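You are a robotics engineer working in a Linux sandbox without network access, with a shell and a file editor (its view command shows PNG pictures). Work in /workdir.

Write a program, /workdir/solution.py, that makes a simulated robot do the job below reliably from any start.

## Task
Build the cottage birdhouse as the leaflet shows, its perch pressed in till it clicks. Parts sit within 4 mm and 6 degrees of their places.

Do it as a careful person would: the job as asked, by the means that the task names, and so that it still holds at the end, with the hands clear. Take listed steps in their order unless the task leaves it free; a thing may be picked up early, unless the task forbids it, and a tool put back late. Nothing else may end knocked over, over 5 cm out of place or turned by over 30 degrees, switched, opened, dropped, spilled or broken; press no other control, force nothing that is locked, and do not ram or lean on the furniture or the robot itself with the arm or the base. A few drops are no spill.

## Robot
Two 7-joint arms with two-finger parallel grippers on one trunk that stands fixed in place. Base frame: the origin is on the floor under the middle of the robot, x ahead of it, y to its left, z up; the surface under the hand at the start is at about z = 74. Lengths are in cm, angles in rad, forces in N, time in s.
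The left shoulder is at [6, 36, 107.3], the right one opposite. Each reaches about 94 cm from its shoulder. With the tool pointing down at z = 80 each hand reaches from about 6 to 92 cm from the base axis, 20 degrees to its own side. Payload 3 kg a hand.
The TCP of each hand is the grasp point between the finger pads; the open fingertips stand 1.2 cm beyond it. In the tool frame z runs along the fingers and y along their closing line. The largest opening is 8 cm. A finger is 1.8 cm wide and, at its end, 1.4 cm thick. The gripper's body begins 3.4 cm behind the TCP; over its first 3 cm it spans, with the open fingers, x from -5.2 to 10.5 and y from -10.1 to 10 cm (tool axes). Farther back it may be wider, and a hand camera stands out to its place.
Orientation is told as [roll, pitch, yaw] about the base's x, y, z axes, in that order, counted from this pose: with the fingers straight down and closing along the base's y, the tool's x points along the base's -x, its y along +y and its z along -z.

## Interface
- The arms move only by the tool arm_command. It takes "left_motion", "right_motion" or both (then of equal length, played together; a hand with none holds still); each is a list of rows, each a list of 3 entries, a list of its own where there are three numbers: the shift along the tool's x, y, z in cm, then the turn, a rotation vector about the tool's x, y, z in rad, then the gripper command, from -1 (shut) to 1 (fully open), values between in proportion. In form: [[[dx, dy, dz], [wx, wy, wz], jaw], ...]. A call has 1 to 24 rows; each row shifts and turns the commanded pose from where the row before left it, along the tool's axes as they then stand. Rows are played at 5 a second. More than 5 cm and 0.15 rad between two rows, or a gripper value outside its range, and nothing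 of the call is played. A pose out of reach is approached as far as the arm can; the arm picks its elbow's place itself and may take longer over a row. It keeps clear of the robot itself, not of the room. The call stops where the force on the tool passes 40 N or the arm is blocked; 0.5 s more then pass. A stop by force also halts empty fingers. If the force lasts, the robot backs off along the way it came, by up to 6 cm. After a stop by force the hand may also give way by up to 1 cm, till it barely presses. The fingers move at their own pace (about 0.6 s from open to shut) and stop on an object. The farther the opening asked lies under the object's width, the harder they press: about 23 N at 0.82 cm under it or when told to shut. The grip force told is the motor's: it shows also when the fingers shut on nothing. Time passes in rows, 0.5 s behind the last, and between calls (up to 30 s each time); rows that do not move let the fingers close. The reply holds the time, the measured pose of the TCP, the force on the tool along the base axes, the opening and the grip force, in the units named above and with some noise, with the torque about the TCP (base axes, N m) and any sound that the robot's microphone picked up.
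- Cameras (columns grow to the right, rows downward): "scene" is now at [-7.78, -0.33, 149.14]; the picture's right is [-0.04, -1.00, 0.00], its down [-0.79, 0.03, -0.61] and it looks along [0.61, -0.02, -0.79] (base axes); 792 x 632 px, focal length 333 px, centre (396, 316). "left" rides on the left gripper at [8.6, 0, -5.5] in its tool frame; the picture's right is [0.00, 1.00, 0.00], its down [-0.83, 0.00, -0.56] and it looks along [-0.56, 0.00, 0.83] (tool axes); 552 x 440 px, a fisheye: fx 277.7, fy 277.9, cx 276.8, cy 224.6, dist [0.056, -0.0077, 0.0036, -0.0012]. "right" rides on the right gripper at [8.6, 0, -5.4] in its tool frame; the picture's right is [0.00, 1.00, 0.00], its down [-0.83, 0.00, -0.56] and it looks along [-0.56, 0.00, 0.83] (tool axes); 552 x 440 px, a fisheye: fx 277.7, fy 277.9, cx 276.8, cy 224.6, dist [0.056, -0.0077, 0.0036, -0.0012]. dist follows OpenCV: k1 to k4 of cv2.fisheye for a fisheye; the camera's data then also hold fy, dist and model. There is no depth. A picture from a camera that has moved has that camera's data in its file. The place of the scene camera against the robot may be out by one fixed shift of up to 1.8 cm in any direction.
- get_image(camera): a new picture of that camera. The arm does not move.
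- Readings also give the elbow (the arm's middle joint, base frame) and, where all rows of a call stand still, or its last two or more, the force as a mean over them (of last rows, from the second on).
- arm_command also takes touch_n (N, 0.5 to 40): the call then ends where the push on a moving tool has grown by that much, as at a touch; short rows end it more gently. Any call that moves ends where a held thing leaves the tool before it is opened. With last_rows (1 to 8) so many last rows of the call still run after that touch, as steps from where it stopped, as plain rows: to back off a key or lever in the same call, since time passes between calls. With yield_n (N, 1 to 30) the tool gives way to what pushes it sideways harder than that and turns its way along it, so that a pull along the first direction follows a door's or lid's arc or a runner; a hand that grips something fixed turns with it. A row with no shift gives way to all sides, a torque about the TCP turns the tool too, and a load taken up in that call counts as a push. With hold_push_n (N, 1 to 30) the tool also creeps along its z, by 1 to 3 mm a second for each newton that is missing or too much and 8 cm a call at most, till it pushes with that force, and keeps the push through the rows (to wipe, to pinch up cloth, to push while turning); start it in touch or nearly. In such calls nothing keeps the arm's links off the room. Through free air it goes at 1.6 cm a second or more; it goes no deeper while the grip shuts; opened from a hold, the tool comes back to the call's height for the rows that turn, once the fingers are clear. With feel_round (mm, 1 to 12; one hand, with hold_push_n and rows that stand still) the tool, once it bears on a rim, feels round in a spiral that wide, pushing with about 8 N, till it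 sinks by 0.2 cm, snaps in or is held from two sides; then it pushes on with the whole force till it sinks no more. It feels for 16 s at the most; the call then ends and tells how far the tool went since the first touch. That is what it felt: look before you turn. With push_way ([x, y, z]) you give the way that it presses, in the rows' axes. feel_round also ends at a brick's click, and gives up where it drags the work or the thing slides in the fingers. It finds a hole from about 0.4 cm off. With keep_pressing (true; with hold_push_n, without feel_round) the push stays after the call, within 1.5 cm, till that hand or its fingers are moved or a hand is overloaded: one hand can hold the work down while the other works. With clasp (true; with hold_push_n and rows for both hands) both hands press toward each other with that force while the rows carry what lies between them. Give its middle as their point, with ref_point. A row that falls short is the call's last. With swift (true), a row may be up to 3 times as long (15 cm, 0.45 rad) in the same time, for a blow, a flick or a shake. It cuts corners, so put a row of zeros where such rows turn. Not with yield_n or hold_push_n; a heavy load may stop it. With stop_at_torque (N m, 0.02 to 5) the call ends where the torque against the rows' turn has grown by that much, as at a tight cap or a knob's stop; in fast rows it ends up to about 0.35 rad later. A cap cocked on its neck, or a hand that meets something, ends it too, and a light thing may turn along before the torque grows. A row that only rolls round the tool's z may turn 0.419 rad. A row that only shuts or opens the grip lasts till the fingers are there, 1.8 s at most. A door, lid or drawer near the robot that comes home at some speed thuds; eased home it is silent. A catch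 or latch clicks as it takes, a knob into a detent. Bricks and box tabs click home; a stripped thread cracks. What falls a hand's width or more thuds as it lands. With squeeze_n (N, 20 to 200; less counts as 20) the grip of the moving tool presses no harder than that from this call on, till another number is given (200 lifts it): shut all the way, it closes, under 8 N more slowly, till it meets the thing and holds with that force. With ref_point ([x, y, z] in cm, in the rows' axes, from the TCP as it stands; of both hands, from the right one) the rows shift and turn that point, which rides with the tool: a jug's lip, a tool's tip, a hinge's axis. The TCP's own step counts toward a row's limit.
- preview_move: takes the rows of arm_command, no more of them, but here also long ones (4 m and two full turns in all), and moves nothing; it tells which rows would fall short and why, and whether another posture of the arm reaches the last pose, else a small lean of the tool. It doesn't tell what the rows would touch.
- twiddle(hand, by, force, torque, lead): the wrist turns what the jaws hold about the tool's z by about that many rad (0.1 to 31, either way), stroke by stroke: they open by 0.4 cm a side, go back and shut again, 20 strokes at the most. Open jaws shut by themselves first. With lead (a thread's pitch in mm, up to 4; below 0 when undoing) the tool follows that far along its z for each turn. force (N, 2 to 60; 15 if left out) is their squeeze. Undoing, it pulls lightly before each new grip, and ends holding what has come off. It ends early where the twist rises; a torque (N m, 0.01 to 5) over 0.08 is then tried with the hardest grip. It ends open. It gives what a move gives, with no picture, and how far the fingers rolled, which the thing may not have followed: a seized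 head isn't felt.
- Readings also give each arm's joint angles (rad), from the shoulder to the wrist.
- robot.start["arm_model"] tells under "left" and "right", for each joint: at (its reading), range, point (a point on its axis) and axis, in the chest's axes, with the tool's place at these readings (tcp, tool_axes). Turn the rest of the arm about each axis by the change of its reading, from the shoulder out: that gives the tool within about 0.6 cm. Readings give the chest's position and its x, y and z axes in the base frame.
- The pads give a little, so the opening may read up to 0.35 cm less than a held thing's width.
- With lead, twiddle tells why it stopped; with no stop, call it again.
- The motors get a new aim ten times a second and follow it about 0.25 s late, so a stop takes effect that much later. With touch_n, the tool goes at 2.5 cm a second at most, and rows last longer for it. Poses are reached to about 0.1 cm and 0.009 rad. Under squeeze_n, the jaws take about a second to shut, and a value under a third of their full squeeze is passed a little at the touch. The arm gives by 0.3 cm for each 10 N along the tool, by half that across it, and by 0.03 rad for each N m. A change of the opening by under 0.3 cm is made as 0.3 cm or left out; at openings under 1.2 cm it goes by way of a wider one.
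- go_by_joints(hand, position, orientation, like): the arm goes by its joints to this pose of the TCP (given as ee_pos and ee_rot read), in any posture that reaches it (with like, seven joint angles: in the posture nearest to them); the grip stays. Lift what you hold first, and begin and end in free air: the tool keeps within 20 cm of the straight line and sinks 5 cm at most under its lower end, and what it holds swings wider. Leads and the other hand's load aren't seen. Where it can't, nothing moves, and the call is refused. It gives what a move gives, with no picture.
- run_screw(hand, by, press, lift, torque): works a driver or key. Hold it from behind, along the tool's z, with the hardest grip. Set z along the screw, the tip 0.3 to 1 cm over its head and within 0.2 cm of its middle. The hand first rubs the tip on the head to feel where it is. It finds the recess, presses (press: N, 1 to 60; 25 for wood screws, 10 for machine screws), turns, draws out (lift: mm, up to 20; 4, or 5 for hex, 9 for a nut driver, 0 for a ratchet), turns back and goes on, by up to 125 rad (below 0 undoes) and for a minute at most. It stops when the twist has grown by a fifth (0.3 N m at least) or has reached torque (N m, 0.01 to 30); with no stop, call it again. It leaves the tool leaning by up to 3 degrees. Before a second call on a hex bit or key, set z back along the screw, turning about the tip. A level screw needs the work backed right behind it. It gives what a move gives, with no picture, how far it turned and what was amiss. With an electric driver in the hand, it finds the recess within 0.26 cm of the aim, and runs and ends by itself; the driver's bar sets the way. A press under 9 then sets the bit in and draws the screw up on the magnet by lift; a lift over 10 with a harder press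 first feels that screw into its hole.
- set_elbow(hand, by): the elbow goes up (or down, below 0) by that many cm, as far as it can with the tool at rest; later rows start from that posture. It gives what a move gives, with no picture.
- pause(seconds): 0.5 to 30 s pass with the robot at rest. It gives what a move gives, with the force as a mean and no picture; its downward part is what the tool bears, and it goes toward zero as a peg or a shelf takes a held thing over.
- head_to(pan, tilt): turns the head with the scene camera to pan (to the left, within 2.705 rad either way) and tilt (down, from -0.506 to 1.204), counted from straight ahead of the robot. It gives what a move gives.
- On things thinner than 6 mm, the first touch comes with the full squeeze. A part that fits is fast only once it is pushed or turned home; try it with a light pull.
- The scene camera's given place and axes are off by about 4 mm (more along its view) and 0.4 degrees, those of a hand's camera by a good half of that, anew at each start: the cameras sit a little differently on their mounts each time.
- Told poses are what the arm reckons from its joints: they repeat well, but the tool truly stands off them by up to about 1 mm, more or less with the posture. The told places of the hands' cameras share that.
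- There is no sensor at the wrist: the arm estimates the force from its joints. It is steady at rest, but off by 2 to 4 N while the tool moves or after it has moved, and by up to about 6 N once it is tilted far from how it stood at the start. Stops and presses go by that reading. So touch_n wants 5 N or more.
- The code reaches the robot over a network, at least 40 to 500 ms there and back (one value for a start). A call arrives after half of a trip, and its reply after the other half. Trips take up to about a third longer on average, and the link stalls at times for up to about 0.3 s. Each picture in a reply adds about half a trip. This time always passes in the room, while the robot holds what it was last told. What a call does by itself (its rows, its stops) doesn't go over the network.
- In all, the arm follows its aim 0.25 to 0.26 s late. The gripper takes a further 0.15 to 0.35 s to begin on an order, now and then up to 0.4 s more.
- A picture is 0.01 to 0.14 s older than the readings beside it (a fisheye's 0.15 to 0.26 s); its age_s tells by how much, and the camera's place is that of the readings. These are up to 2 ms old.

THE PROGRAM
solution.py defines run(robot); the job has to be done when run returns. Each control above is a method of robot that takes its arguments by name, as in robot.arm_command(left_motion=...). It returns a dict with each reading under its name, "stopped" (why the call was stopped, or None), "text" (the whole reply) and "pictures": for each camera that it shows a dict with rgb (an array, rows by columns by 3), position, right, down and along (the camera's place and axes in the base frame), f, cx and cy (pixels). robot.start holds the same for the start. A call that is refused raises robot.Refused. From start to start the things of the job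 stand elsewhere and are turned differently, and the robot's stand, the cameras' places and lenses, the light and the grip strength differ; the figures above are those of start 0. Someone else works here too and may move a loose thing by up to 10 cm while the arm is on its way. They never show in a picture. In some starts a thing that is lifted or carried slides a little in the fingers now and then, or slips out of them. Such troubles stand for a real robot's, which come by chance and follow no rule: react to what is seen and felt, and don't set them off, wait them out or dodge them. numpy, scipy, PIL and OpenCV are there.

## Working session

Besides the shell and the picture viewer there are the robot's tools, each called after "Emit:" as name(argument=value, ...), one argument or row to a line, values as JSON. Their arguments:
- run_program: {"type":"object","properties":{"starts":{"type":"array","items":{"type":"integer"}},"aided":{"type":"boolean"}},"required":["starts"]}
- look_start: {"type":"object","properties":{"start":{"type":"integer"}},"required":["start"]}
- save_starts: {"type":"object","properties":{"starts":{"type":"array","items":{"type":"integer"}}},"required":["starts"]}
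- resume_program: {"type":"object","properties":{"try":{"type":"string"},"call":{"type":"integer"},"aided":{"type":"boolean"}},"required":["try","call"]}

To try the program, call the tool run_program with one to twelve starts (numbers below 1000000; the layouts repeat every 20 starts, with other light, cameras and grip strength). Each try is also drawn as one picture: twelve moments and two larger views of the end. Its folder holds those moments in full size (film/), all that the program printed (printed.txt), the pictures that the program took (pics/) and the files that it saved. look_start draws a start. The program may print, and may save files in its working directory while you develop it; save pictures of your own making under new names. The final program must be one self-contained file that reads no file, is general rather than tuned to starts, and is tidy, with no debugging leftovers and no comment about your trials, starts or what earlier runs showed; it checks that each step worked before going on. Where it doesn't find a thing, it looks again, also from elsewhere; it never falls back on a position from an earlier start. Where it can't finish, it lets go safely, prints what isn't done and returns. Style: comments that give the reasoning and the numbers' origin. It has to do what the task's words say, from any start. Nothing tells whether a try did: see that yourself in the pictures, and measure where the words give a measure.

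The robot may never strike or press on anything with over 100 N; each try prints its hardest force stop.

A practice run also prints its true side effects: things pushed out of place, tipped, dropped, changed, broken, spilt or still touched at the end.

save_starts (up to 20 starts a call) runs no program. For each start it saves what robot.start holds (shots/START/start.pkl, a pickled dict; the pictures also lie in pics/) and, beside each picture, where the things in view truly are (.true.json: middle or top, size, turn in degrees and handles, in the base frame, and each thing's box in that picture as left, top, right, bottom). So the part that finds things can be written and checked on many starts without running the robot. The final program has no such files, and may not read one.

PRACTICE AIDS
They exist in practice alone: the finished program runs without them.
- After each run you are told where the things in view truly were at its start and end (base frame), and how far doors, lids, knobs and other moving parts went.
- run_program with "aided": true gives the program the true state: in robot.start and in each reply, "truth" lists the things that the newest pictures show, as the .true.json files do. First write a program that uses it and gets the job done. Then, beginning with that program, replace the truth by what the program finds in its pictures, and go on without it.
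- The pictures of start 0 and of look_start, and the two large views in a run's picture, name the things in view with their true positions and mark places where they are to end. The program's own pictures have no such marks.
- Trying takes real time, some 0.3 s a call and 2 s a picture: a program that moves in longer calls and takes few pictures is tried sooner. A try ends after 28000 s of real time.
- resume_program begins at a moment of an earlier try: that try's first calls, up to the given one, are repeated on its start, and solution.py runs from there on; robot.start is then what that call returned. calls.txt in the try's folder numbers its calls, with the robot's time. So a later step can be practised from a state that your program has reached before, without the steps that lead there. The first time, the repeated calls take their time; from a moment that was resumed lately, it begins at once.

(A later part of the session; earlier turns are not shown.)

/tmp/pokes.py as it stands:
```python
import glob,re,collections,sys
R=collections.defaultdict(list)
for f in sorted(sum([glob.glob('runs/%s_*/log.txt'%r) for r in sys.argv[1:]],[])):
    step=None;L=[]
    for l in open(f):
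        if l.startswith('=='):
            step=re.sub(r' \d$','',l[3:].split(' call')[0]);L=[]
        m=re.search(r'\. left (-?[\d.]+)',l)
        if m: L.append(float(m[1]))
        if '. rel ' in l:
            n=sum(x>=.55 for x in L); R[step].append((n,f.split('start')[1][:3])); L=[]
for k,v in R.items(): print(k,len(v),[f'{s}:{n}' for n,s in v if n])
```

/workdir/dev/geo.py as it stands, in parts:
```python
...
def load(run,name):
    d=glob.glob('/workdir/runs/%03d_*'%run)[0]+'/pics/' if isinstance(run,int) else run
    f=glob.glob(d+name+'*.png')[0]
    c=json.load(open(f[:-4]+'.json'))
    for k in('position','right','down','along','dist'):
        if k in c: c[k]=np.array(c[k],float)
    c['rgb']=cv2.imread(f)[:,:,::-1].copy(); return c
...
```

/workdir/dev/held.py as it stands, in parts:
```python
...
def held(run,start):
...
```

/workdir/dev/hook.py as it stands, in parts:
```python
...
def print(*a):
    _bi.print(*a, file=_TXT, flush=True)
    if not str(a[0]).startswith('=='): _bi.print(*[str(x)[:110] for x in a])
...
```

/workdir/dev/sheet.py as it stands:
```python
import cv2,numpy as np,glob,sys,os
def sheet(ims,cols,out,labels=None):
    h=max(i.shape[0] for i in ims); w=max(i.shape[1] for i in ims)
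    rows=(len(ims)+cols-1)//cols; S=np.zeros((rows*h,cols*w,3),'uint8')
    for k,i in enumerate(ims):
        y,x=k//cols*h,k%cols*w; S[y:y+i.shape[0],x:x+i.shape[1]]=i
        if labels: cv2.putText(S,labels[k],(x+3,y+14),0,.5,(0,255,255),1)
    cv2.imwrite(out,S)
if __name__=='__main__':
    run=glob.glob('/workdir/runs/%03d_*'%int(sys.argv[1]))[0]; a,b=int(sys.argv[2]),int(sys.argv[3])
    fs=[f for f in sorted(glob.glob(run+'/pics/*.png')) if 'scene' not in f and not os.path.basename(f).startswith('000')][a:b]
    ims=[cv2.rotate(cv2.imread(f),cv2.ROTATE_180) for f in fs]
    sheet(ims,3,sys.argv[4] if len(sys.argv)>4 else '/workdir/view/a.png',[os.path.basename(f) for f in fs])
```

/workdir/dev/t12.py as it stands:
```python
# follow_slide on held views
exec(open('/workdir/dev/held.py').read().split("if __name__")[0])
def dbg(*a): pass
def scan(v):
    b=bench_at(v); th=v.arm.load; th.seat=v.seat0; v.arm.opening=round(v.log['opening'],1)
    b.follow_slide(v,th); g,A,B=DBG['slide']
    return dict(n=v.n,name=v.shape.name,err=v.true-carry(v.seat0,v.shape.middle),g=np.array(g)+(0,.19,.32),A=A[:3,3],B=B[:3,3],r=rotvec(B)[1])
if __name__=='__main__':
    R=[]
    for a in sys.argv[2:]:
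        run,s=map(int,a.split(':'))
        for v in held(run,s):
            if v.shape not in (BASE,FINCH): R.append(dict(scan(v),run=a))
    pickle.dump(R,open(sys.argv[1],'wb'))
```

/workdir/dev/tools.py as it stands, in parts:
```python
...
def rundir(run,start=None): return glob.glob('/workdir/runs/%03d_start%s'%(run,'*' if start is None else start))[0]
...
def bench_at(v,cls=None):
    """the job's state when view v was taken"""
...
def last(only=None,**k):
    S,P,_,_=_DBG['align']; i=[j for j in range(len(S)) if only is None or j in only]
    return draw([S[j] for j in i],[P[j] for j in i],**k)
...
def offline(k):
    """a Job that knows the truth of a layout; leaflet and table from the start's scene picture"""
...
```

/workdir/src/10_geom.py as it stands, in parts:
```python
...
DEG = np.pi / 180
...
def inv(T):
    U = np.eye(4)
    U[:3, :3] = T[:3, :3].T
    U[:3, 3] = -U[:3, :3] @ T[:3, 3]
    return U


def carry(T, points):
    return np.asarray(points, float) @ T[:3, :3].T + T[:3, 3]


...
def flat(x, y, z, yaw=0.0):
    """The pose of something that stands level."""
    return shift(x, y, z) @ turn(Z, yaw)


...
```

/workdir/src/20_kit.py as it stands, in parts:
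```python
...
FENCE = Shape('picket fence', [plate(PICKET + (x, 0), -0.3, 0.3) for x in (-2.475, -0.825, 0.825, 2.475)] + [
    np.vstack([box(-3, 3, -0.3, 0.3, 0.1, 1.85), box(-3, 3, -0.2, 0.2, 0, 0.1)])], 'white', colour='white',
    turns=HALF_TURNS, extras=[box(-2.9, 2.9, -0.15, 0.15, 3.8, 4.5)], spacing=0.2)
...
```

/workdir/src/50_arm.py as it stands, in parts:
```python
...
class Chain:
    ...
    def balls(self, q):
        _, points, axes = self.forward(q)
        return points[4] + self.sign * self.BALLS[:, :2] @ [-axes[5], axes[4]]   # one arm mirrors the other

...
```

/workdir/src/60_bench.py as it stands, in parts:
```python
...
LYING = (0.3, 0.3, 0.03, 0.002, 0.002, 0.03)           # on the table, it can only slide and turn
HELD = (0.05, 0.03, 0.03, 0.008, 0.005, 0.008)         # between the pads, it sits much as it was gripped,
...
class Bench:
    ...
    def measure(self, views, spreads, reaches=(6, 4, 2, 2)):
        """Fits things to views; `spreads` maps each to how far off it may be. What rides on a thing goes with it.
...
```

Emit:
run_program(
  starts=[201,204,213,215,217,218,219,220,222,223,227,230],
  aided=true,
)

```text
start 201: the program ran to its end; ended at 1439 s after 719 calls; force stops 0; side effects: none; picture: runs/030_start201/film.png
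truly, at the start (base frame, cm): birdhouse base middle [52.7, -8.3, 75.1], turned 43.0 degrees; nest plug middle [33.9, -56.3, 75.5], turned 89.0 degrees; seed cake middle [40.3, -62.3, 75.5], turned -120.0 degrees; corner post middle [38.4, 30.0, 80.8], turned -99.0 degrees; corner post middle [44.2, 29.1, 80.8], turned -99.0 degrees; corner post middle [49.9, 28.1, 80.8], turned -99.0 degrees; corner post middle [55.6, 27.1, 80.8], turned -99.0 degrees; window wall middle [37.1, 14.8, 80.3], turned -88.0 degrees; window wall middle [43.1, 15.0, 80.3], turned -88.0 degrees; entrance wall middle [48.6, 15.2, 82.9], turned -88.0 degrees; gable wall middle [54.8, 15.4, 82.9], turned -88.0 degrees; picket fence middle [39.3, -39.0, 77.4], turned -107.0 degrees; picket fence middle [44.3, -40.6, 77.4], turned -107.0 degrees; birdhouse roof middle [61.2, -35.9, 79.0], turned -34.0 degrees; carved finch middle [30.8, -8.8, 74.9], turned 115.0 degrees; perch middle [33.5, -19.7, 74.6], turned -87.0 degrees
truly, at the end (base frame, cm): birdhouse base middle [57.0, -5.0, 75.1], turned -90.0 degrees; nest plug middle [59.5, -4.9, 76.3], turned 92.0 degrees; seed cake middle [49.3, -5.1, 76.3], turned -130.0 degrees; corner post middle [64.5, -10.4, 80.8], turned -179.0 degrees; corner post middle [64.5, 0.6, 80.8], turned 179.0 degrees; corner post middle [54.5, -10.5, 80.8], turned -92.0 degrees; corner post middle [54.4, 0.5, 80.8], turned -88.0 degrees; window wall middle [59.6, -10.5, 81.7], turned -180.0 degrees; window wall middle [59.5, 0.6, 81.7], turned -179.0 degrees; entrance wall middle [54.0, -5.0, 84.3], turned -89.0 degrees; gable wall middle [64.5, -4.9, 84.3], turned -90.0 degrees; picket fence middle [48.7, -11.0, 77.6], turned -90.0 degrees; picket fence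 middle [48.6, 1.0, 77.6], turned -90.0 degrees; birdhouse roof middle [59.5, -4.9, 90.0], turned -90.0 degrees; carved finch middle [59.5, -4.5, 96.4], turned -89.0 degrees; perch middle [51.8, -5.0, 82.2], turned -89.0 degrees
picket fence 1: the picket fence has slipped out of the fingers
The birdhouse is built.

start 204: the program ran to its end; ended at 1240 s after 650 calls; force stops 0; side effects: none; picture: runs/030_start204/film.png
truly, at the start (base frame, cm): birdhouse base middle [65.0, -4.3, 75.1], turned -33.0 degrees; nest plug middle [46.6, -39.9, 75.5], turned -77.0 degrees; seed cake middle [40.0, -34.8, 75.5], turned 83.0 degrees; corner post middle [50.4, 47.5, 80.8], turned -113.0 degrees; corner post middle [55.7, 45.3, 80.8], turned -113.0 degrees; corner post middle [61.1, 43.0, 80.8], turned -113.0 degrees; corner post middle [66.4, 40.8, 80.8], turned -113.0 degrees; window wall middle [42.3, 25.5, 80.3], turned -84.0 degrees; window wall middle [48.2, 26.1, 80.3], turned -84.0 degrees; entrance wall middle [53.8, 26.7, 82.9], turned -84.0 degrees; gable wall middle [59.9, 27.4, 82.9], turned -84.0 degrees; picket fence middle [37.9, -20.0, 77.4], turned -81.0 degrees; picket fence middle [43.0, -19.2, 77.4], turned -81.0 degrees; birdhouse roof middle [75.1, -33.3, 79.0], turned -72.0 degrees; carved finch middle [54.4, -27.3, 74.9], turned 137.0 degrees; perch middle [45.1, -5.1, 74.6], turned -81.0 degrees
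truly, at the end (base frame, cm): birdhouse base middle [53.0, -1.1, 75.1], turned -90.0 degrees; nest plug middle [55.4, -1.1, 76.3], turned -29.0 degrees; seed cake middle [45.2, -1.2, 76.3], turned -179.0 degrees; corner post middle [60.5, -6.6, 80.8], turned -179.0 degrees; corner post middle [60.5, 4.4, 80.8], turned 179.0 degrees; corner post middle [50.5, -6.6, 80.8], turned -179.0 degrees; corner post middle [50.5, 4.4, 80.8], turned 90.0 degrees; window wall middle [55.6, -6.6, 81.7], turned 180.0 degrees; window wall middle [55.5, 4.4, 81.7], turned -180.0 degrees; entrance wall middle [50.0, -1.0, 84.3], turned -90.0 degrees; gable wall middle [60.6, -1.0, 84.3], turned -90.0 degrees; picket fence middle [44.7, -7.1, 77.6], turned -90.0 degrees; picket fence middle [44.6, 4.9, 77.6], turned -90.0 degrees; birdhouse roof middle [55.6, -1.0, 90.0], turned -90.0 degrees; carved finch middle [55.6, -0.6, 96.4], turned -90.0 degrees; perch middle [47.7, -1.0, 82.2], turned -90.0 degrees
roof: the roof has slipped out of the fingers
The birdhouse is built.

start 213: the program ran to its end; ended at 1829 s after 881 calls; force stops 0; side effects: none; picture: runs/030_start213/film.png
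truly, at the start (base frame, cm): birdhouse base middle [72.4, -7.3, 75.1], turned -25.0 degrees; nest plug middle [49.7, -48.0, 75.5], turned 79.0 degrees; seed cake middle [43.4, -56.8, 75.5], turned 92.0 degrees; corner post middle [54.7, 36.2, 80.8], turned -91.0 degrees; corner post middle [60.5, 36.1, 80.8], turned -91.0 degrees; corner post middle [66.3, 36.0, 80.8], turned -91.0 degrees; corner post middle [72.1, 35.9, 80.8], turned -91.0 degrees; window wall middle [59.4, 16.9, 80.3], turned -78.0 degrees; window wall middle [65.2, 18.2, 80.3], turned -78.0 degrees; entrance wall middle [70.6, 19.4, 82.9], turned -78.0 degrees; gable wall middle [76.7, 20.7, 82.9], turned -78.0 degrees; picket fence middle [46.1, -30.8, 77.4], turned -111.0 degrees; picket fence middle [51.0, -32.7, 77.4], turned -111.0 degrees; birdhouse roof middle [72.5, -35.8, 79.0], turned 144.0 degrees; carved finch middle [44.5, -11.8, 74.9], turned -177.0 degrees; perch middle [53.8, -10.2, 74.6], turned -116.0 degrees
truly, at the end (base frame, cm): birdhouse base middle [53.2, -1.1, 75.1], turned -90.0 degrees; seed cake middle [45.5, -1.2, 76.3], turned 141.0 degrees; corner post middle [60.7, -6.6, 80.8], turned -179.0 degrees; corner post middle [50.7, -6.6, 80.8], turned 178.0 degrees; corner post middle [50.7, 4.4, 80.8], turned -179.0 degrees; window wall middle [55.7, -6.7, 81.7], turned 179.0 degrees; entrance wall middle [50.3, -1.0, 84.3], turned -90.0 degrees; picket fence middle [44.9, -7.0, 77.6], turned 90.0 degrees; picket fence middle [44.9, 4.9, 77.6], turned 90.0 degrees; birdhouse roof middle [55.8, -1.0, 90.0], turned 90.0 degrees; carved finch middle [55.8, -0.7, 96.4], turned -90.0 degrees; perch middle [48.0, -1.0, 82.2], turned -90.0 degrees; trim rack middle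 [47.4, -34.9, 75.0], turned -111.0 degrees; post rack middle [63.5, 36.2, 75.1], turned -90.0 degrees
picket fence 1: the picket fence does not go in
picket fence 1: the picket fence does not go in
The birdhouse is built.

start 215: the program ran to its end; ended at 1339 s after 631 calls; force stops 0; side effects: none; picture: runs/030_start215/film.png
truly, at the start (base frame, cm): birdhouse base middle [69.8, 6.2, 75.1], turned -113.0 degrees; nest plug middle [65.8, -40.4, 75.5], turned 30.0 degrees; seed cake middle [46.1, -41.2, 75.5], turned -63.0 degrees; corner post middle [50.8, 45.2, 80.8], turned -101.0 degrees; corner post middle [56.5, 44.1, 80.8], turned -101.0 degrees; corner post middle [62.2, 43.0, 80.8], turned -101.0 degrees; corner post middle [67.9, 41.9, 80.8], turned -101.0 degrees; window wall middle [51.6, 30.3, 80.3], turned -98.0 degrees; window wall middle [57.5, 29.5, 80.3], turned -98.0 degrees; entrance wall middle [63.0, 28.8, 82.9], turned -98.0 degrees; gable wall middle [69.1, 27.9, 82.9], turned -98.0 degrees; picket fence middle [50.1, -22.7, 77.4], turned -87.0 degrees; picket fence middle [55.3, -22.4, 77.4], turned -87.0 degrees; birdhouse roof middle [71.2, -21.4, 79.0], turned 50.0 degrees; carved finch middle [47.1, 7.5, 74.9], turned 59.0 degrees; perch middle [49.1, 0.8, 74.6], turned -107.0 degrees
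truly, at the end (base frame, cm): birdhouse base middle [53.0, -1.0, 75.1], turned -90.0 degrees; seed cake middle [45.3, -1.0, 76.3], turned 11.0 degrees; corner post middle [60.5, -6.5, 80.8], turned -179.0 degrees; corner post middle [50.5, -6.4, 80.8], turned 178.0 degrees; corner post middle [50.5, 4.5, 80.8], turned -90.0 degrees; window wall middle [55.5, -6.5, 81.7], turned 180.0 degrees; entrance wall middle [50.0, -0.9, 84.3], turned -90.0 degrees; picket fence middle [44.7, -6.9, 77.6], turned -90.0 degrees; picket fence middle [44.7, 5.1, 77.6], turned -90.0 degrees; birdhouse roof middle [55.5, -0.9, 90.0], turned 90.0 degrees; carved finch middle [55.5, -0.5, 96.4], turned -90.0 degrees; perch middle [47.8, -0.9, 82.2], turned -90.0 degrees; post rack middle [59.4, 43.6, 75.1], turned -101.0 degrees; trim rack middle [52.9, -25.8, 75.0], turned -87.0 degrees; wall rack middle [60.5, 29.1, 75.3], turned -98.0 degrees
The birdhouse is built.

start 217: the program ran to its end; ended at 1405 s after 647 calls; force stops 0; side effects: none; picture: runs/030_start217/film.png
truly, at the start (base frame, cm): birdhouse base middle [64.2, -24.2, 75.1], turned 173.0 degrees; nest plug middle [56.3, -65.5, 75.5], turned -49.0 degrees; seed cake middle [36.4, -53.1, 75.5], turned -92.0 degrees; corner post middle [47.2, 25.4, 80.8], turned -100.0 degrees; corner post middle [52.9, 24.4, 80.8], turned -100.0 degrees; corner post middle [58.6, 23.4, 80.8], turned -100.0 degrees; corner post middle [64.4, 22.4, 80.8], turned -100.0 degrees; window wall middle [40.7, 4.4, 80.3], turned -78.0 degrees; window wall middle [46.5, 5.7, 80.3], turned -78.0 degrees; entrance wall middle [52.0, 6.8, 82.9], turned -78.0 degrees; gable wall middle [58.0, 8.1, 82.9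], turned -78.0 degrees; picket fence middle [41.3, -38.7, 77.4], turned -89.0 degrees; picket fence middle [46.5, -38.5, 77.4], turned -89.0 degrees; birdhouse roof middle [68.1, -49.4, 79.0], turned 57.0 degrees; carved finch middle [34.2, -33.2, 74.9], turned 75.0 degrees; perch middle [47.9, -22.2, 74.6], turned -74.0 degrees
truly, at the end (base frame, cm): birdhouse base middle [53.1, -12.9, 75.1], turned -90.0 degrees; nest plug middle [55.6, -13.0, 76.3], turned 25.0 degrees; seed cake middle [45.3, -12.9, 76.3], turned -142.0 degrees; corner post middle [50.6, -7.4, 80.8], turned 180.0 degrees; corner post middle [50.5, -18.4, 80.8], turned 180.0 degrees; corner post middle [60.6, -7.5, 80.8], turned 178.0 degrees; corner post middle [60.6, -18.5, 80.8], turned 180.0 degrees; window wall middle [55.6, -18.4, 81.7], turned 180.0 degrees; window wall middle [55.6, -7.4, 81.7], turned 180.0 degrees; entrance wall middle [50.1, -12.9, 84.3], turned -90.0 degrees; gable wall middle [60.6, -12.9, 84.3], turned -90.0 degrees; picket fence middle [44.7, -18.9, 77.6], turned 90.0 degrees; picket fence middle [44.8, -6.9, 77.6], turned 90.0 degrees; birdhouse roof middle [55.6, -12.9, 90.0], turned 90.0 degrees; carved finch middle [55.5, -12.6, 96.4], turned -90.0 degrees; perch middle [47.8, -12.9, 82.2], turned -90.0 degrees
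The birdhouse is built.

start 218: the program ran to its end; ended at 1411 s after 618 calls; force stops 0; side effects: none; picture: runs/030_start218/film.png
truly, at the start (base frame, cm): birdhouse base middle [50.9, 7.6, 75.1], turned 82.0 degrees; nest plug middle [39.4, -37.2, 75.5], turned 101.0 degrees; seed cake middle [34.8, -50.3, 75.5], turned -27.0 degrees; corner post middle [47.8, 42.7, 80.8], turned -83.0 degrees; corner post middle [53.5, 43.5, 80.8], turned -83.0 degrees; corner post middle [59.3, 44.2, 80.8], turned -83.0 degrees; corner post middle [65.1, 44.9, 80.8], turned -83.0 degrees; window wall middle [47.7, 27.7, 80.3], turned -91.0 degrees; window wall middle [53.7, 27.6, 80.3], turned -91.0 degrees; entrance wall middle [59.3, 27.5, 82.9], turned -91.0 degrees; gable wall middle [65.4, 27.4, 82.9], turned -91.0 degrees; picket fence middle [34.7, -19.7, 77.4], turned -80.0 degrees; picket fence middle [39.8, -18.8, 77.4], turned -80.0 degrees; birdhouse roof middle [55.8, -28.7, 79.0], turned 169.0 degrees; carved finch middle [31.9, -35.9, 74.9], turned -101.0 degrees; perch middle [45.7, -6.3, 74.6], turned -87.0 degrees
truly, at the end (base frame, cm): birdhouse base middle [53.4, -1.0, 75.1], turned -90.0 degrees; nest plug middle [55.9, -1.0, 76.3], turned 179.0 degrees; seed cake middle [45.6, -1.0, 76.3], turned 112.0 degrees; corner post middle [60.8, -6.5, 80.8], turned -180.0 degrees; corner post middle [60.9, 4.5, 80.8], turned 178.0 degrees; corner post middle [50.8, -6.4, 80.8], turned 180.0 degrees; corner post middle [50.9, 4.6, 80.8], turned 180.0 degrees; window wall middle [55.8, -6.5, 81.7], turned 180.0 degrees; window wall middle [55.8, 4.6, 81.7], turned 179.0 degrees; entrance wall middle [50.4, -0.9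, 84.3], turned -91.0 degrees; gable wall middle [60.9, -1.0, 84.3], turned -90.0 degrees; picket fence middle [45.0, -7.0, 77.6], turned -90.0 degrees; picket fence middle [45.1, 5.0, 77.6], turned -90.0 degrees; birdhouse roof middle [55.9, -1.0, 90.0], turned 89.0 degrees; carved finch middle [31.9, -35.9, 74.9], turned -101.0 degrees; perch middle [48.1, -0.9, 82.2], turned -91.0 degrees
finch: the left hand fell 13.1 cm and 0.48 rad short: None
finch: the left hand fell 13.3 cm and 0.48 rad short: None
finch: the left hand fell 13.0 cm and 0.47 rad short: None
finch: the left hand fell 13.4 cm and 0.48 rad short: None
finch: the left hand fell 13.0 cm and 0.47 rad short: None
finch: the left hand fell 13.3 cm and 0.48 rad short: None
finch: the left hand fell 13.0 cm and 0.47 rad short: None
Not done: finch, turn of the finch

start 219: the program ran to its end; ended at 1258 s after 638 calls; force stops 0; side effects: none; picture: runs/030_start219/film.png
truly, at the start (base frame, cm): birdhouse base middle [64.1, -2.5, 75.1], turned -114.0 degrees; nest plug middle [58.7, -40.6, 75.5], turned -166.0 degrees; seed cake middle [50.7, -54.5, 75.5], turned 26.0 degrees; corner post middle [49.5, 33.3, 80.8], turned -79.0 degrees; corner post middle [55.2, 34.5, 80.8], turned -79.0 degrees; corner post middle [60.9, 35.6, 80.8], turned -79.0 degrees; corner post middle [66.6, 36.7, 80.8], turned -79.0 degrees; window wall middle [46.9, 19.6, 80.3], turned -93.0 degrees; window wall middle [52.9, 19.3, 80.3], turned -93.0 degrees; entrance wall middle [58.4, 18.9, 82.9], turned -93.0 degrees; gable wall middle [64.6, 18.6, 82.9], turned -93.0 degrees; picket fence middle [46.2, -28.5, 77.4], turned -93.0 degrees; picket fence middle [51.4, -28.8, 77.4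], turned -93.0 degrees; birdhouse roof middle [77.9, -31.6, 79.0], turned -77.0 degrees; carved finch middle [61.3, -23.4, 74.9], turned 3.0 degrees; perch middle [46.1, -14.5, 74.6], turned -74.0 degrees
truly, at the end (base frame, cm): birdhouse base middle [53.1, -0.9, 75.1], turned -90.0 degrees; nest plug middle [55.6, -0.9, 76.3], turned -73.0 degrees; seed cake middle [45.4, -1.0, 76.3], turned 44.0 degrees; corner post middle [60.6, -6.4, 80.8], turned -179.0 degrees; corner post middle [60.5, 4.6, 80.8], turned 179.0 degrees; corner post middle [50.5, -6.4, 80.8], turned 178.0 degrees; corner post middle [50.5, 4.6, 80.8], turned 180.0 degrees; window wall middle [55.6, -6.4, 81.7], turned -180.0 degrees; entrance wall middle [50.0, -0.8, 84.3], turned -90.0 degrees; gable wall middle [60.5, -1.0, 84.3], turned -90.0 degrees; picket fence middle [44.7, -6.9, 77.6], turned 90.0 degrees; picket fence middle [44.8, 5.1, 77.6], turned 90.0 degrees; birdhouse roof middle [55.5, -0.9, 90.0], turned -91.0 degrees; carved finch middle [55.5, -0.5, 96.4], turned -90.0 degrees; perch middle [47.8, -0.8, 82.2], turned -90.0 degrees; trim rack middle [48.6, -31.9, 75.0], turned -93.0 degrees
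The birdhouse is built.

start 220: the program ran to its end; ended at 1248 s after 667 calls; force stops 0; side effects: none; picture: runs/030_start220/film.png
truly, at the start (base frame, cm): birdhouse base middle [65.3, 2.4, 75.1], turned -2.0 degrees; nest plug middle [36.4, -45.1, 75.5], turned 44.0 degrees; seed cake middle [32.3, -13.9, 75.5], turned -149.0 degrees; corner post middle [35.7, 41.5, 80.8], turned -107.0 degrees; corner post middle [41.3, 39.8, 80.8], turned -107.0 degrees; corner post middle [46.8, 38.0, 80.8], turned -107.0 degrees; corner post middle [52.3, 36.3, 80.8], turned -107.0 degrees; window wall middle [31.3, 20.7, 80.3], turned -89.0 degrees; window wall middle [37.3, 20.9, 80.3], turned -89.0 degrees; entrance wall middle [42.8, 20.9, 82.9], turned -89.0 degrees; gable wall middle [49.0, 21.1, 82.9], turned -89.0 degrees; picket fence middle [34.3, -27.7, 77.4], turned -98.0 degrees; picket fence middle [39.5, -28.5, 77.4], turned -98.0 degrees; birdhouse roof middle [54.9, -31.1, 79.0], turned 178.0 degrees; carved finch middle [43.6, -6.1, 74.9], turned 55.0 degrees; perch middle [43.1, -13.6, 74.6], turned -100.0 degrees
truly, at the end (base frame, cm): birdhouse base middle [55.4, -1.0, 75.1], turned -90.0 degrees; seed cake middle [47.6, -1.1, 76.3], turned -79.0 degrees; corner post middle [62.9, -6.5, 80.8], turned -179.0 degrees; corner post middle [62.9, 4.5, 80.8], turned 178.0 degrees; corner post middle [52.9, -6.5, 80.8], turned -180.0 degrees; corner post middle [52.9, 4.5, 80.8], turned -180.0 degrees; window wall middle [57.8, -6.5, 81.7], turned 0.0 degrees; window wall middle [57.8, 4.5, 81.7], turned -180.0 degrees; entrance wall middle [52.4, -1.0, 84.3], turned -90.0 degrees; gable wall middle [62.9,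 -1.0, 84.3], turned -90.0 degrees; picket fence middle [47.1, -7.0, 77.6], turned -90.0 degrees; picket fence middle [47.1, 5.0, 77.6], turned 90.0 degrees; birdhouse roof middle [57.9, -1.0, 90.0], turned 90.0 degrees; carved finch middle [57.9, -0.6, 96.4], turned -90.0 degrees; perch middle [50.1, -1.0, 82.2], turned -90.0 degrees; post rack middle [44.0, 38.9, 75.1], turned -107.0 degrees
The birdhouse is built.

start 222: the program ran to its end; ended at 1090 s after 579 calls; force stops 0; side effects: none; picture: runs/030_start222/film.png
truly, at the start (base frame, cm): birdhouse base middle [51.2, -5.5, 75.1], turned 86.0 degrees; nest plug middle [44.4, -58.4, 75.5], turned -88.0 degrees; seed cake middle [51.8, -24.3, 75.5], turned 169.0 degrees; corner post middle [47.0, 32.8, 80.8], turned -69.0 degrees; corner post middle [52.4, 34.9, 80.8], turned -69.0 degrees; corner post middle [57.8, 36.9, 80.8], turned -69.0 degrees; corner post middle [63.2, 39.0, 80.8], turned -69.0 degrees; window wall middle [27.2, 18.2, 80.3], turned -98.0 degrees; window wall middle [33.1, 17.3, 80.3], turned -98.0 degrees; entrance wall middle [38.6, 16.5, 82.9], turned -98.0 degrees; gable wall middle [44.7, 15.6, 82.9], turned -98.0 degrees; picket fence middle [30.0, -36.6, 77.4], turned -55.0 degrees; picket fence middle [34.3, -33.6, 77.4], turned -55.0 degrees; birdhouse roof middle [59.3, -37.7, 79.0], turned -171.0 degrees; carved finch middle [36.6, -52.6, 74.9], turned 40.0 degrees; perch middle [28.7, -9.5, 74.6], turned -71.0 degrees
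truly, at the end (base frame, cm): birdhouse base middle [53.0, -3.0, 75.1], turned -90.0 degrees; seed cake middle [45.3, -3.1, 76.3], turned 145.0 degrees; corner post middle [60.5, -8.5, 80.8], turned -178.0 degrees; corner post middle [60.5, 2.5, 80.8], turned 179.0 degrees; corner post middle [50.5, -8.5, 80.8], turned 180.0 degrees; corner post middle [50.5, 2.5, 80.8], turned -180.0 degrees; window wall middle [55.6, -8.5, 81.7], turned 0.0 degrees; entrance wall middle [50.0, -3.0, 84.3], turned -90.0 degrees; gable wall middle [60.5, -3.0, 84.3], turned -90.0 degrees; picket fence middle [44.8, -9.0, 77.6], turned 90.0 degrees; picket fence middle [44.8, 3.0, 77.6], turned 90.0 degrees; birdhouse roof middle [55.5, -3.0, 90.0], turned 90.0 degrees; carved finch middle [55.5, -2.6, 96.4], turned -90.0 degrees; perch middle [47.8, -3.0, 82.2], turned -90.0 degrees; post rack middle [55.1, 35.9, 75.1], turned -69.0 degrees; trim rack middle [34.0, -37.8, 75.0], turned -55.0 degrees
The birdhouse is built.

start 223: the program ran to its end; ended at 1694 s after 821 calls; force stops 0; side effects: none; picture: runs/030_start223/film.png
truly, at the start (base frame, cm): birdhouse base middle [61.3, -14.0, 75.1], turned 91.0 degrees; nest plug middle [52.1, -34.3, 75.5], turned -153.0 degrees; seed cake middle [54.2, -54.2, 75.5], turned 38.0 degrees; corner post middle [46.3, 34.1, 80.8], turned -107.0 degrees; corner post middle [51.9, 32.4, 80.8], turned -107.0 degrees; corner post middle [57.4, 30.7, 80.8], turned -107.0 degrees; corner post middle [63.0, 29.0, 80.8], turned -107.0 degrees; window wall middle [46.9, 15.5, 80.3], turned -104.0 degrees; window wall middle [52.8, 14.0, 80.3], turned -104.0 degrees; entrance wall middle [58.1, 12.7, 82.9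], turned -104.0 degrees; gable wall middle [64.1, 11.2, 82.9], turned -104.0 degrees; picket fence middle [38.0, -33.7, 77.4], turned -89.0 degrees; picket fence middle [43.2, -33.7, 77.4], turned -89.0 degrees; birdhouse roof middle [69.2, -41.6, 79.0], turned -162.0 degrees; carved finch middle [43.9, -3.1, 74.9], turned -100.0 degrees; perch middle [39.7, -13.0, 74.6], turned -79.0 degrees
truly, at the end (base frame, cm): birdhouse base middle [55.4, -6.9, 75.1], turned -90.0 degrees; nest plug middle [57.9, -6.9, 76.3], turned -125.0 degrees; seed cake middle [47.7, -7.0, 76.3], turned 102.0 degrees; corner post middle [63.0, -12.4, 80.8], turned -179.0 degrees; corner post middle [62.9, -1.4, 80.8], turned 179.0 degrees; corner post middle [52.9, -12.4, 80.8], turned -180.0 degrees; corner post middle [52.9, -1.4, 80.8], turned -179.0 degrees; window wall middle [57.9, -12.4, 81.7], turned 180.0 degrees; window wall middle [57.8, -1.4, 81.7], turned -179.0 degrees; entrance wall middle [52.4, -6.9, 84.3], turned -90.0 degrees; gable wall middle [62.9, -6.9, 84.3], turned -90.0 degrees; picket fence middle [47.2, -13.0, 77.6], turned 90.0 degrees; picket fence middle [47.1, -1.0, 77.6], turned -90.0 degrees; birdhouse roof middle [58.0, -6.9, 90.0], turned -90.0 degrees; carved finch middle [58.0, -6.4, 96.4], turned -90.0 degrees; perch middle [50.2, -6.9, 82.2], turned -90.0 degrees
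base: the finch is not where it should be
base: the jaws missed the finch
base: the jaws missed the finch
base: the jaws missed the finch
base: the jaws missed the finch
The birdhouse is built.

start 227: the program ran to its end; ended at 1395 s after 678 calls; force stops 0; side effects: none; picture: runs/030_start227/film.png
truly, at the start (base frame, cm): birdhouse base middle [66.7, 4.7, 75.1], turned -90.0 degrees; nest plug middle [59.7, -48.5, 75.5], turned 77.0 degrees; seed cake middle [46.0, -42.0, 75.5], turned -78.0 degrees; corner post middle [54.8, 38.7, 80.8], turned -69.0 degrees; corner post middle [60.2, 40.8, 80.8], turned -69.0 degrees; corner post middle [65.6, 43.0, 80.8], turned -69.0 degrees; corner post middle [71.0, 45.1, 80.8], turned -69.0 degrees; window wall middle [61.8, 26.1, 80.3], turned -94.0 degrees; window wall middle [67.7, 25.7, 80.3], turned -94.0 degrees; entrance wall middle [73.3, 25.3, 82.9], turned -94.0 degrees; gable wall middle [79.4, 25.0, 82.9], turned -94.0 degrees; picket fence middle [47.3, -25.4, 77.4], turned -76.0 degrees; picket fence middle [52.4, -24.1, 77.4], turned -76.0 degrees; birdhouse roof middle [69.1, -22.3, 79.0], turned 6.0 degrees; carved finch middle [51.3, -5.9, 74.9], turned -119.0 degrees; perch middle [61.9, -9.2, 74.6], turned -107.0 degrees
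truly, at the end (base frame, cm): birdhouse base middle [55.1, -1.0, 75.1], turned -90.0 degrees; seed cake middle [47.3, -1.0, 76.3], turned -14.0 degrees; corner post middle [52.6, 4.5, 80.8], turned 180.0 degrees; corner post middle [52.6, -6.5, 80.8], turned 179.0 degrees; corner post middle [62.6, -6.5, 80.8], turned -178.0 degrees; window wall middle [57.6, -6.6, 81.7], turned 179.0 degrees; entrance wall middle [52.1, -1.0, 84.3], turned -90.0 degrees; picket fence middle [46.7, -7.0, 77.6], turned 90.0 degrees; picket fence middle [46.8, 5.0, 77.6], turned -90.0 degrees; birdhouse roof middle [57.7, -1.0, 90.0], turned -90.0 degrees; carved finch middle [57.7, -0.6, 96.4], turned -90.0 degrees; perch middle [49.8, -1.0, 82.2], turned -90.0 degrees; post rack middle [62.9, 41.9, 75.1], turned -69.0 degrees; trim rack middle [50.7, -27.9, 75.0], turned -76.0 degrees
base: the finch has slipped out of the fingers
The birdhouse is built.

start 230: the program ran to its end; ended at 1345 s after 738 calls; force stops 0; side effects: none; picture: runs/030_start230/film.png
truly, at the start (base frame, cm): birdhouse base middle [66.0, -1.8, 75.1], turned -103.0 degrees; nest plug middle [60.8, -52.3, 75.5], turned 88.0 degrees; seed cake middle [43.2, -47.4, 75.5], turned -7.0 degrees; corner post middle [39.2, 33.1, 80.8], turned -72.0 degrees; corner post middle [44.7, 34.8, 80.8], turned -72.0 degrees; corner post middle [50.3, 36.6, 80.8], turned -72.0 degrees; corner post middle [55.8, 38.3, 80.8], turned -72.0 degrees; window wall middle [44.1, 20.1, 80.3], turned -88.0 degrees; window wall middle [50.1, 20.4, 80.3], turned -88.0 degrees; entrance wall middle [55.7, 20.6, 82.9], turned -88.0 degrees; gable wall middle [61.8, 20.9, 82.9], turned -88.0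 degrees; picket fence middle [40.2, -31.1, 77.4], turned -88.0 degrees; picket fence middle [45.4, -30.9, 77.4], turned -88.0 degrees; birdhouse roof middle [62.7, -29.1, 79.0], turned 117.0 degrees; carved finch middle [46.1, -43.9, 75.8], turned -77.0 degrees; perch middle [40.0, -16.7, 74.6], turned -84.0 degrees
truly, at the end (base frame, cm): birdhouse base middle [53.0, -1.0, 75.1], turned -90.0 degrees; nest plug middle [55.4, -1.0, 76.3], turned 167.0 degrees; seed cake middle [45.2, -1.1, 76.3], turned -141.0 degrees; corner post middle [60.5, -6.6, 80.8], turned -179.0 degrees; corner post middle [60.5, 4.5, 80.8], turned 179.0 degrees; corner post middle [50.5, -6.5, 80.8], turned 177.0 degrees; corner post middle [50.5, 4.5, 80.8], turned 180.0 degrees; window wall middle [55.5, -6.6, 81.7], turned 180.0 degrees; window wall middle [55.6, 4.5, 81.7], turned 180.0 degrees; entrance wall middle [50.1, -0.9, 84.3], turned -90.0 degrees; gable wall middle [60.5, -1.0, 84.3], turned -90.0 degrees; picket fence middle [44.7, -7.0, 77.6], turned 90.0 degrees; picket fence middle [44.7, 5.0, 77.6], turned -90.0 degrees; birdhouse roof middle [55.5, -1.0, 90.0], turned 90.0 degrees; carved finch middle [55.5, -0.5, 96.4], turned -90.0 degrees; perch middle [47.8, -0.9, 82.2], turned -90.0 degrees
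seed cake: there is no way to take the seed cake
seed cake: there is no way to move the seed cake
finch: the finch does not go in
The birdhouse is built.
```

```bash
cd /workdir; cp -r src /tmp/src_bak6; echo "#218"; sed -n '/== finch/,$p' runs/030_start218/log.txt | cut -c1-170 | head -14; echo "#223"; sed -n '/== base/,/== seed/p' runs/030_start223/log.txt | cut -c1-170 | head -40
```

```text
#218
== finch call 562 clock 1179.8 1241.9 cpu 79
   . plan finch left 4.2 0 [ 30.512 -35.753  75.6  ] 169 -150
finch: the left hand fell 13.1 cm and 0.48 rad short: None
== finch call 570 clock 1265.5 1252.6 cpu 80
   . plan finch left 7.2 0 [ 30.512 -35.753  75.6  ] 169 -150
finch: the left hand fell 13.3 cm and 0.48 rad short: None
== finch call 578 clock 1289.2 1252.6 cpu 80
   . plan finch left 10.2 0 [ 30.512 -35.753  75.6  ] 169 -150
finch: the left hand fell 13.0 cm and 0.47 rad short: None
== finch call 585 clock 1311.2 1252.6 cpu 81
   . plan finch left 13.2 0 [ 30.512 -35.753  75.6  ] 169 -150
finch: the left hand fell 13.4 cm and 0.48 rad short: None
== finch call 593 clock 1334.7 1252.6 cpu 81
   . plan finch left 16.2 0 [ 30.512 -35.753  75.6  ] 169 -150
#223
== base call 47 clock 12.9 83.5 cpu 21
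   . site [55. -7.] -90 ['finch']
   . locate 11 base 0.75 0.98 [1.73 1.73] True
   . calib left [ 0.228 -0.166 -0.061 -0.001  0.001  0.003  0.02   0.095 -0.376 -0.002  0.005 -0.003] [1. 1. 1. 1. 1. 1.]
   . plan finch left 3.6 1 [42.855 -2.998 75.35 ] -10 -135
   . locate 17 finch 0.72 0.95 [1.67 1.07 1.14 1.21 1.67 1.06 1.13 1.21] True
   . call 86 arm_command stopped: stopped in row 9 (left hand): the force on the tool changed by as much as was asked; the commanded pose now lies on the row's line, as f
base: the finch is not where it should be
   . seek finch [18, 19, 20, 21] 0.9 0.95 (array([43. , -8.6, 74.9]), array([-0.,  1.,  0.]), True)
== base call 105 clock 189.6 215.0 cpu 43
   . site [55. -7.] -90 ['finch']
   . plan finch right 7.3 1 [43.012 -8.959 75.347] -101 90
   . locate 22 finch 0.81 0.97 [1.78 1.11 1.12 1.29 1.78 1.11 1.12 1.29] True
   . width finch 4.84 [ 0.1 -0.3  1.6] 42.7
base: the jaws missed the finch
== base call 119 clock 189.6 263.1 cpu 48
   . site [55. -7.] -90 ['finch']
   . plan finch right 7.6 1 [42.99  -8.972 75.341] 79 -90
   . locate 23 finch 0.76 0.95 [1.68 1.08 1.14 1.2  1.72 1.11 1.11 1.22] True
   . plan finch right 8.1 1 [42.763 -9.339 75.342] 89 -90
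   . locate 24 finch 0.78 0.96 [1.74 1.1  1.01 1.3  1.74 1.1  1.01 1.3 ] True
   . width finch 4.93 [-0.5 -0.3  1.2] 43.5
base: the jaws missed the finch
== base call 140 clock 189.6 316.5 cpu 53
   . site [55. -7.] -90 ['finch']
   . plan finch right 10.3 1 [42.751 -9.344 75.343] -91 90
   . locate 25 finch 0.86 0.97 [1.82 1.04 1.19 1.26 1.83 1.15 1.14 1.31] True
   . width finch 4.9 [-0.2  0.6  1.1] 43.2
base: the jaws missed the finch
== base call 154 clock 189.6 354.5 cpu 57
   . site [55. -7.] -90 ['finch']
   . plan finch right 11.9 1 [42.636 -9.706 75.343] 95 -90
   . locate 26 finch 0.79 0.96 [1.72 1.11 1.08 1.18 1.75 1.21 1.2  1.31] True
   . width finch 4.84 [-0.7  0.3  1.4] 43.0
base: the jaws missed the finch
== base call 169 clock 189.6 393.3 cpu 61
   . site [55. -7.] -90 ['finch']
   . plan finch right 13.3 1 [ 42.518 -10.003  75.343] -77 45
   . locate 27 finch 0.78 0.96 [1.66 1.08 1.07 1.28 1.74 1.09 1.16 1.3 ] True
   . plan finch right 7.2 2 [ 41.361 -10.697  75.344] -158 0
```

```bash
cd /workdir; echo "#213"; sed -n '/== picket fence 1/,/== picket fence 2/p' runs/030_start213/log.txt | grep -vE "fit [0-9]+ \| base|call" | cut -c1-130 | head -24; echo "#230"; sed -n '/== seed cake/,/== nest/p' runs/030_start230/log.txt | cut -c1-150 | head -14; python3 /tmp/pokes.py 030
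```

```text
#213
   . plan picket fence right 9.7 4 [ 46.287 -30.733  79.4  ] 158 0
   . fit 71 | rack of the fences 0.76 -0.10 0.02 -0.04 r 1 -1 7
   . fit 71 | rack of the fences 0.14 -0.13 0.02 -0.03 r 0 0 1
   . fit 71 | rack of the fences 0.75 -0.10 0.02 -0.04 r 1 -1 -12
   . fit 71 | rack of the fences 0.14 -0.01 -0.03 -0.03 r 0 0 -17
   . fit 71 | rack of the fences 1.00 0.03 -0.03 -0.04 r 0 0 -5 | picket fence 0.90 -0.02 -0.03 -0.00 r 17 0 0 | picket fence 0.92
   . locate 71 picket fence 0.91 0.81 [1.63 1.53 1.62 1.53] True
   . width picket fence 5.97 [-1.5  2.1  2.2] 28.0
   . fit 72 | picket fence 0.82 -0.12 0.01 -0.03 r -3 -2 4 | base 0.99 -0.01 0.00 0.03 r 2 1 0
   . fit 73 | picket fence 0.79 -0.13 0.01 -0.03 r -1 -3 4 | base 0.99 -0.00 0.00 0.05 r 2 1 0
   . line_up [-0.086 -0.038 -0.032] [-0.     0.002  0.003]
   . left 1.21 [-0.8  1.5  0.9]
   . fit 74 | picket fence 0.79 -0.13 0.01 -0.04 r -2 -4 3 | base 0.95 -0.00 0.00 0.06 r 1 1 0
   . line_up [-0.009 -0.016  0.073] [-0.001  0.003 -0.002]
   . left 1.31 [-0.9  0.7  1.1]
   . fit 75 | picket fence 0.79 -0.13 0.01 -0.04 r -2 -4 2 | base 0.96 -0.00 0.00 0.06 r 1 1 0
   . line_up [-0.088 -0.021  0.075] [-0.001  0.003 -0.002]
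   . left 1.33 [-0.8  0.5 -0.2]
   . fit 76 | picket fence 0.80 -0.13 0.01 -0.04 r -2 -4 3 | base 0.99 -0.00 0.00 0.04 r 2 1 0
   . line_up [ 0.186  0.004 -0.013] [-0.001  0.003  0.002]
   . fit 77 | picket fence 0.80 -0.13 0.01 -0.04 r -2 -4 2 | base 0.99 -0.00 0.00 0.05 r 2 1 0
   . line_up [ 0.02   0.02  -0.016] [-0.     0.003  0.001]
   . left 1.23 [-0.3  2.   1.4]
   . fit 78 | picket fence 0.80 -0.14 0.01 -0.04 r -2 -4 3 | base 0.97 -0.00 0.00 0.05 r 2 1 0
#230
== seed cake call 63 clock 86.1 118.8 cpu 26
   . plan seed cake right 4.2 1 [ 43.294 -47.483  76.85 ] -139 30
   . locate 13 seed cake 0.99 0.71 [1.66 1.69 1.67 1.69] True
seed cake: there is no way to take the seed cake
== seed cake call 73 clock 120.3 143.8 cpu 28
   . plan seed cake right 4.0 2 [ 43.197 -47.406  75.801] 41 30
   . locate 14 seed cake 0.85 0.9 [1.63 1.73 1.63 1.75] True
seed cake: there is no way to move the seed cake
== seed cake call 84 clock 120.3 170.9 cpu 30
   . plan seed cake right 4.5 1 [ 43.343 -47.392  76.853] -166 60
   . locate 15 seed cake 0.85 0.86 [1.71 1.7  1.7  1.7 ] True
   . width seed cake 2.9 [1.3 0.9 2.7] 28.4
   . fit 16 | seed cake 0.77 -0.01 0.01 0.00 r 0 0 0 | base 1.00 0.00 0.00 -0.05 r 0 -1 0
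   . fit 17 | seed cake 0.82 -0.02 0.00 0.00 r 0 0 0 | base 1.00 0.00 0.00 -0.05 r 0 -1 0
seed cake 12 []
nest plug 12 []
corner post 48 ['204:1', '213:1', '215:1', '220:4', '220:1', '223:1', '227:1']
gable wall 12 []
window wall 24 []
entrance wall 12 []
picket fence 24 ['213:7', '213:1', '230:3', '230:2']
roof 12 []
finch 11 ['219:2', '220:1', '223:10']
```

```bash
cd /workdir; cat > /tmp/q.py <<'EOF'
exec(open('/workdir/dev/t12.py').read().split("if __name__=='__main__':\n    R=[]")[0])
H=[v for v in held(30,213) if v.shape is FENCE]
for v in H[:16]+H[-14:]:
    T=v.log['truth']; b=[t for t in T if 'base' in t['name']][0]; B=flat(*b['centre'][:2],76.2,b['yaw']*DEG)
    t=min([t for t in T if 'fence' in t['name']],key=lambda t:np.linalg.norm(t['centre']-v.tool[:3,3]))
    print(v.n,carry(inv(B),t['centre']).round(1),t['yaw'],t['tilt'],end=' | ')
v=H[2]; b=bench_at(v); th=v.arm.load; v.arm.opening=round(v.log['opening'],1); b.measure([v],{th:HELD,b.base:LYING},(4,3,2,2)); cv2.imwrite('view/a.png',last(k=2))
EOF
python3 /tmp/q.py; echo; sed -n '/== picket fence 1/,/== picket fence 2/p' runs/030_start213/log.txt | grep -E "left|==|plan|rel" | awk '{printf "%s ", ($2=="left")?$3:$0}' | cut -c1-700
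cat > /tmp/q2.py <<'EOF'
exec(open('/workdir/dev/tools.py').read())
C=pickle.load(open(rundir(30,218)+'/calls.pkl','rb')); j=offline(18)
for c in C:
    if 563<=c[0]<=569:
        r=c[3]; q=np.array(r['left_joint angles']); print(c[0],c[1],r['left_ee_pos'],r['left_elbow'],q.round(1),[l[:200] for l in r.get('text','').split('\n') if 'short' in l or 'reach' in l or 'itself' in l])
print(j.left.chain.balls(q).round(0),j.left.chain.range.T)
EOF
python3 /tmp/q2.py
```

```text
72 [ 6.1 -8.2  6.1] 90.0 0 | 73 [ 5.9 -8.4  3.4] 90.0 0 | 74 [ 5.9 -8.5  3.3] 90.0 0 | 75 [ 5.9 -8.5  3.3] 90.0 0 | 76 [ 5.9 -8.6  3.3] 90.0 0 | 77 [ 6.  -8.4  3.3] 90.0 0 | 78 [ 5.9 -8.4  3.3] 90.0 0 | 79 [ 5.9 -8.4  3.3] 90.0 0 | 80 [ 6.  -8.5  3.4] 90.0 0 | 81 [ 6.  -8.6  3.3] 90.0 0 | 82 [ 6.  -8.4  3.3] 90.0 0 | 83 [ 5.9 -8.3  3.3] 90.0 0 | 84 [ 5.8 -8.4  3.3] 90.0 0 | 85 [ 5.8 -8.5  3.3] 90.0 0 | 86 [ 6.1 -8.6  3.3] 90.0 0 | 87 [ 6.1 -8.5  3.3] 90.0 0 | 121 [ 6.  -8.4  3.3] 90.0 1 | 122 [ 5.9 -8.5  3.3] 90.0 1 | 123 [ 5.9 -8.5  3.3] 90.0 1 | 124 [ 5.9 -8.6  3.3] 90.0 1 | 125 [ 6.  -8.4  3.3] 90.0 1 | 126 [ 5.9 -8.3  3.4] 90.0 1 | 127 [ 5.8 -8.4  3.4] 90.0 1 | 128 [ 6.  -8.4  3.4] 90.0 1 | 129 [ 6.  -8.5  3.3] 90.0 1 | 130 [ 6.  -8.6  3.4] 90.0 1 | 131 [ 5.9 -8.4  3.4] 90.0 1 | 134 [-6.1 -8.1  5.8] 90.0 0 | 135 [-6.  -8.4  3.3] 90.0 1 | 136 [-6.1 -8.4  3.3] 90.0 0 | 
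== picket fence 1 call 488 clock 1076.4 1077.8 cpu 64    . plan picket fence right 9.7 4 [ 46.287 -30.733  79.4  ] 158 0 1.21 1.31 1.33 1.23 1.22 1.28 1.34 1.31 1.32 1.31 1.31 1.26 1.28 1.27 == picket fence 1 call 604 clock 1081.2 1287.4 cpu 78 1.35 1.3 1.32 1.3 1.29 1.41 1.34 1.21 1.33 1.18 1.36 1.2 1.36 1.26 == picket fence 1 call 710 clock 1081.2 1454.2 cpu 91 1.29 1.29 1.3 1.19 1.2 1.35 1.29 -0.08    . rel [ 0.008 -0.223 -0.087] == picket fence 2 call 768 clock 1081.2 1548.3 cpu 99 
563 pause [46.95, 46.03, 109.98] [8.19, 37.61, 139.89] [ 0.1 -0.2 -0.2  2.2 -0.2  1.5 -0.4] []
564 arm_command [46.95, 46.03, 109.98] [8.19, 37.61, 139.89] [ 0.1 -0.2 -0.2  2.2 -0.2  1.5 -0.4] []
565 arm_command [46.94, 46.03, 109.98] [8.19, 37.61, 139.89] [ 0.1 -0.2 -0.2  2.2 -0.2  1.5 -0.4] []
566 arm_command [46.95, 46.03, 109.98] [8.19, 37.61, 139.89] [ 0.1 -0.2 -0.2  2.2 -0.2  1.5 -0.4] []
567 arm_command [38.71, 5.12, 100.21] [11.29, 29.09, 138.8] [ 0.6  0.   0.4  2.2 -0.5  1.3 -0.7] []
568 arm_command [33.02, -23.21, 93.49] [17.28, 15.61, 130.21] [ 0.9  0.6  0.5  1.8 -1.1  1.2 -1. ] ['left hand out of reach, approached as far as the arm can: row 11 (row 11: the arm would meet the other arm; short by 0.9 cm and 0.035 rad)']
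569 arm_command [33.07, -23.18, 93.44] [17.28, 15.61, 130.21] [ 0.9  0.6  0.5  1.8 -1.1  1.2 -0.9] ['left hand out of reach, approached as far as the arm can: row 1 (row 1: the arm would meet the other arm; short by 0.8 cm and 0.035 rad)']
[[ 22. -19. 112.]
 [ 16. -16. 108.]
 [ 16.  -9. 114.]
 [ 17.  -4. 120.]
 [ 21.  -2. 126.]
 [ 21.   4. 131.]
 [ 20.  11. 136.]] [[-2.862 -1.728 -2.862  0.105 -2.862 -0.576 -3.648]
 [ 2.862  1.728  2.862  3.037  2.862  3.124  2.077]]
```

View /workdir/view/a.png

```text
The path /workdir/view/a.png does not exist. Please provide a valid path.
```

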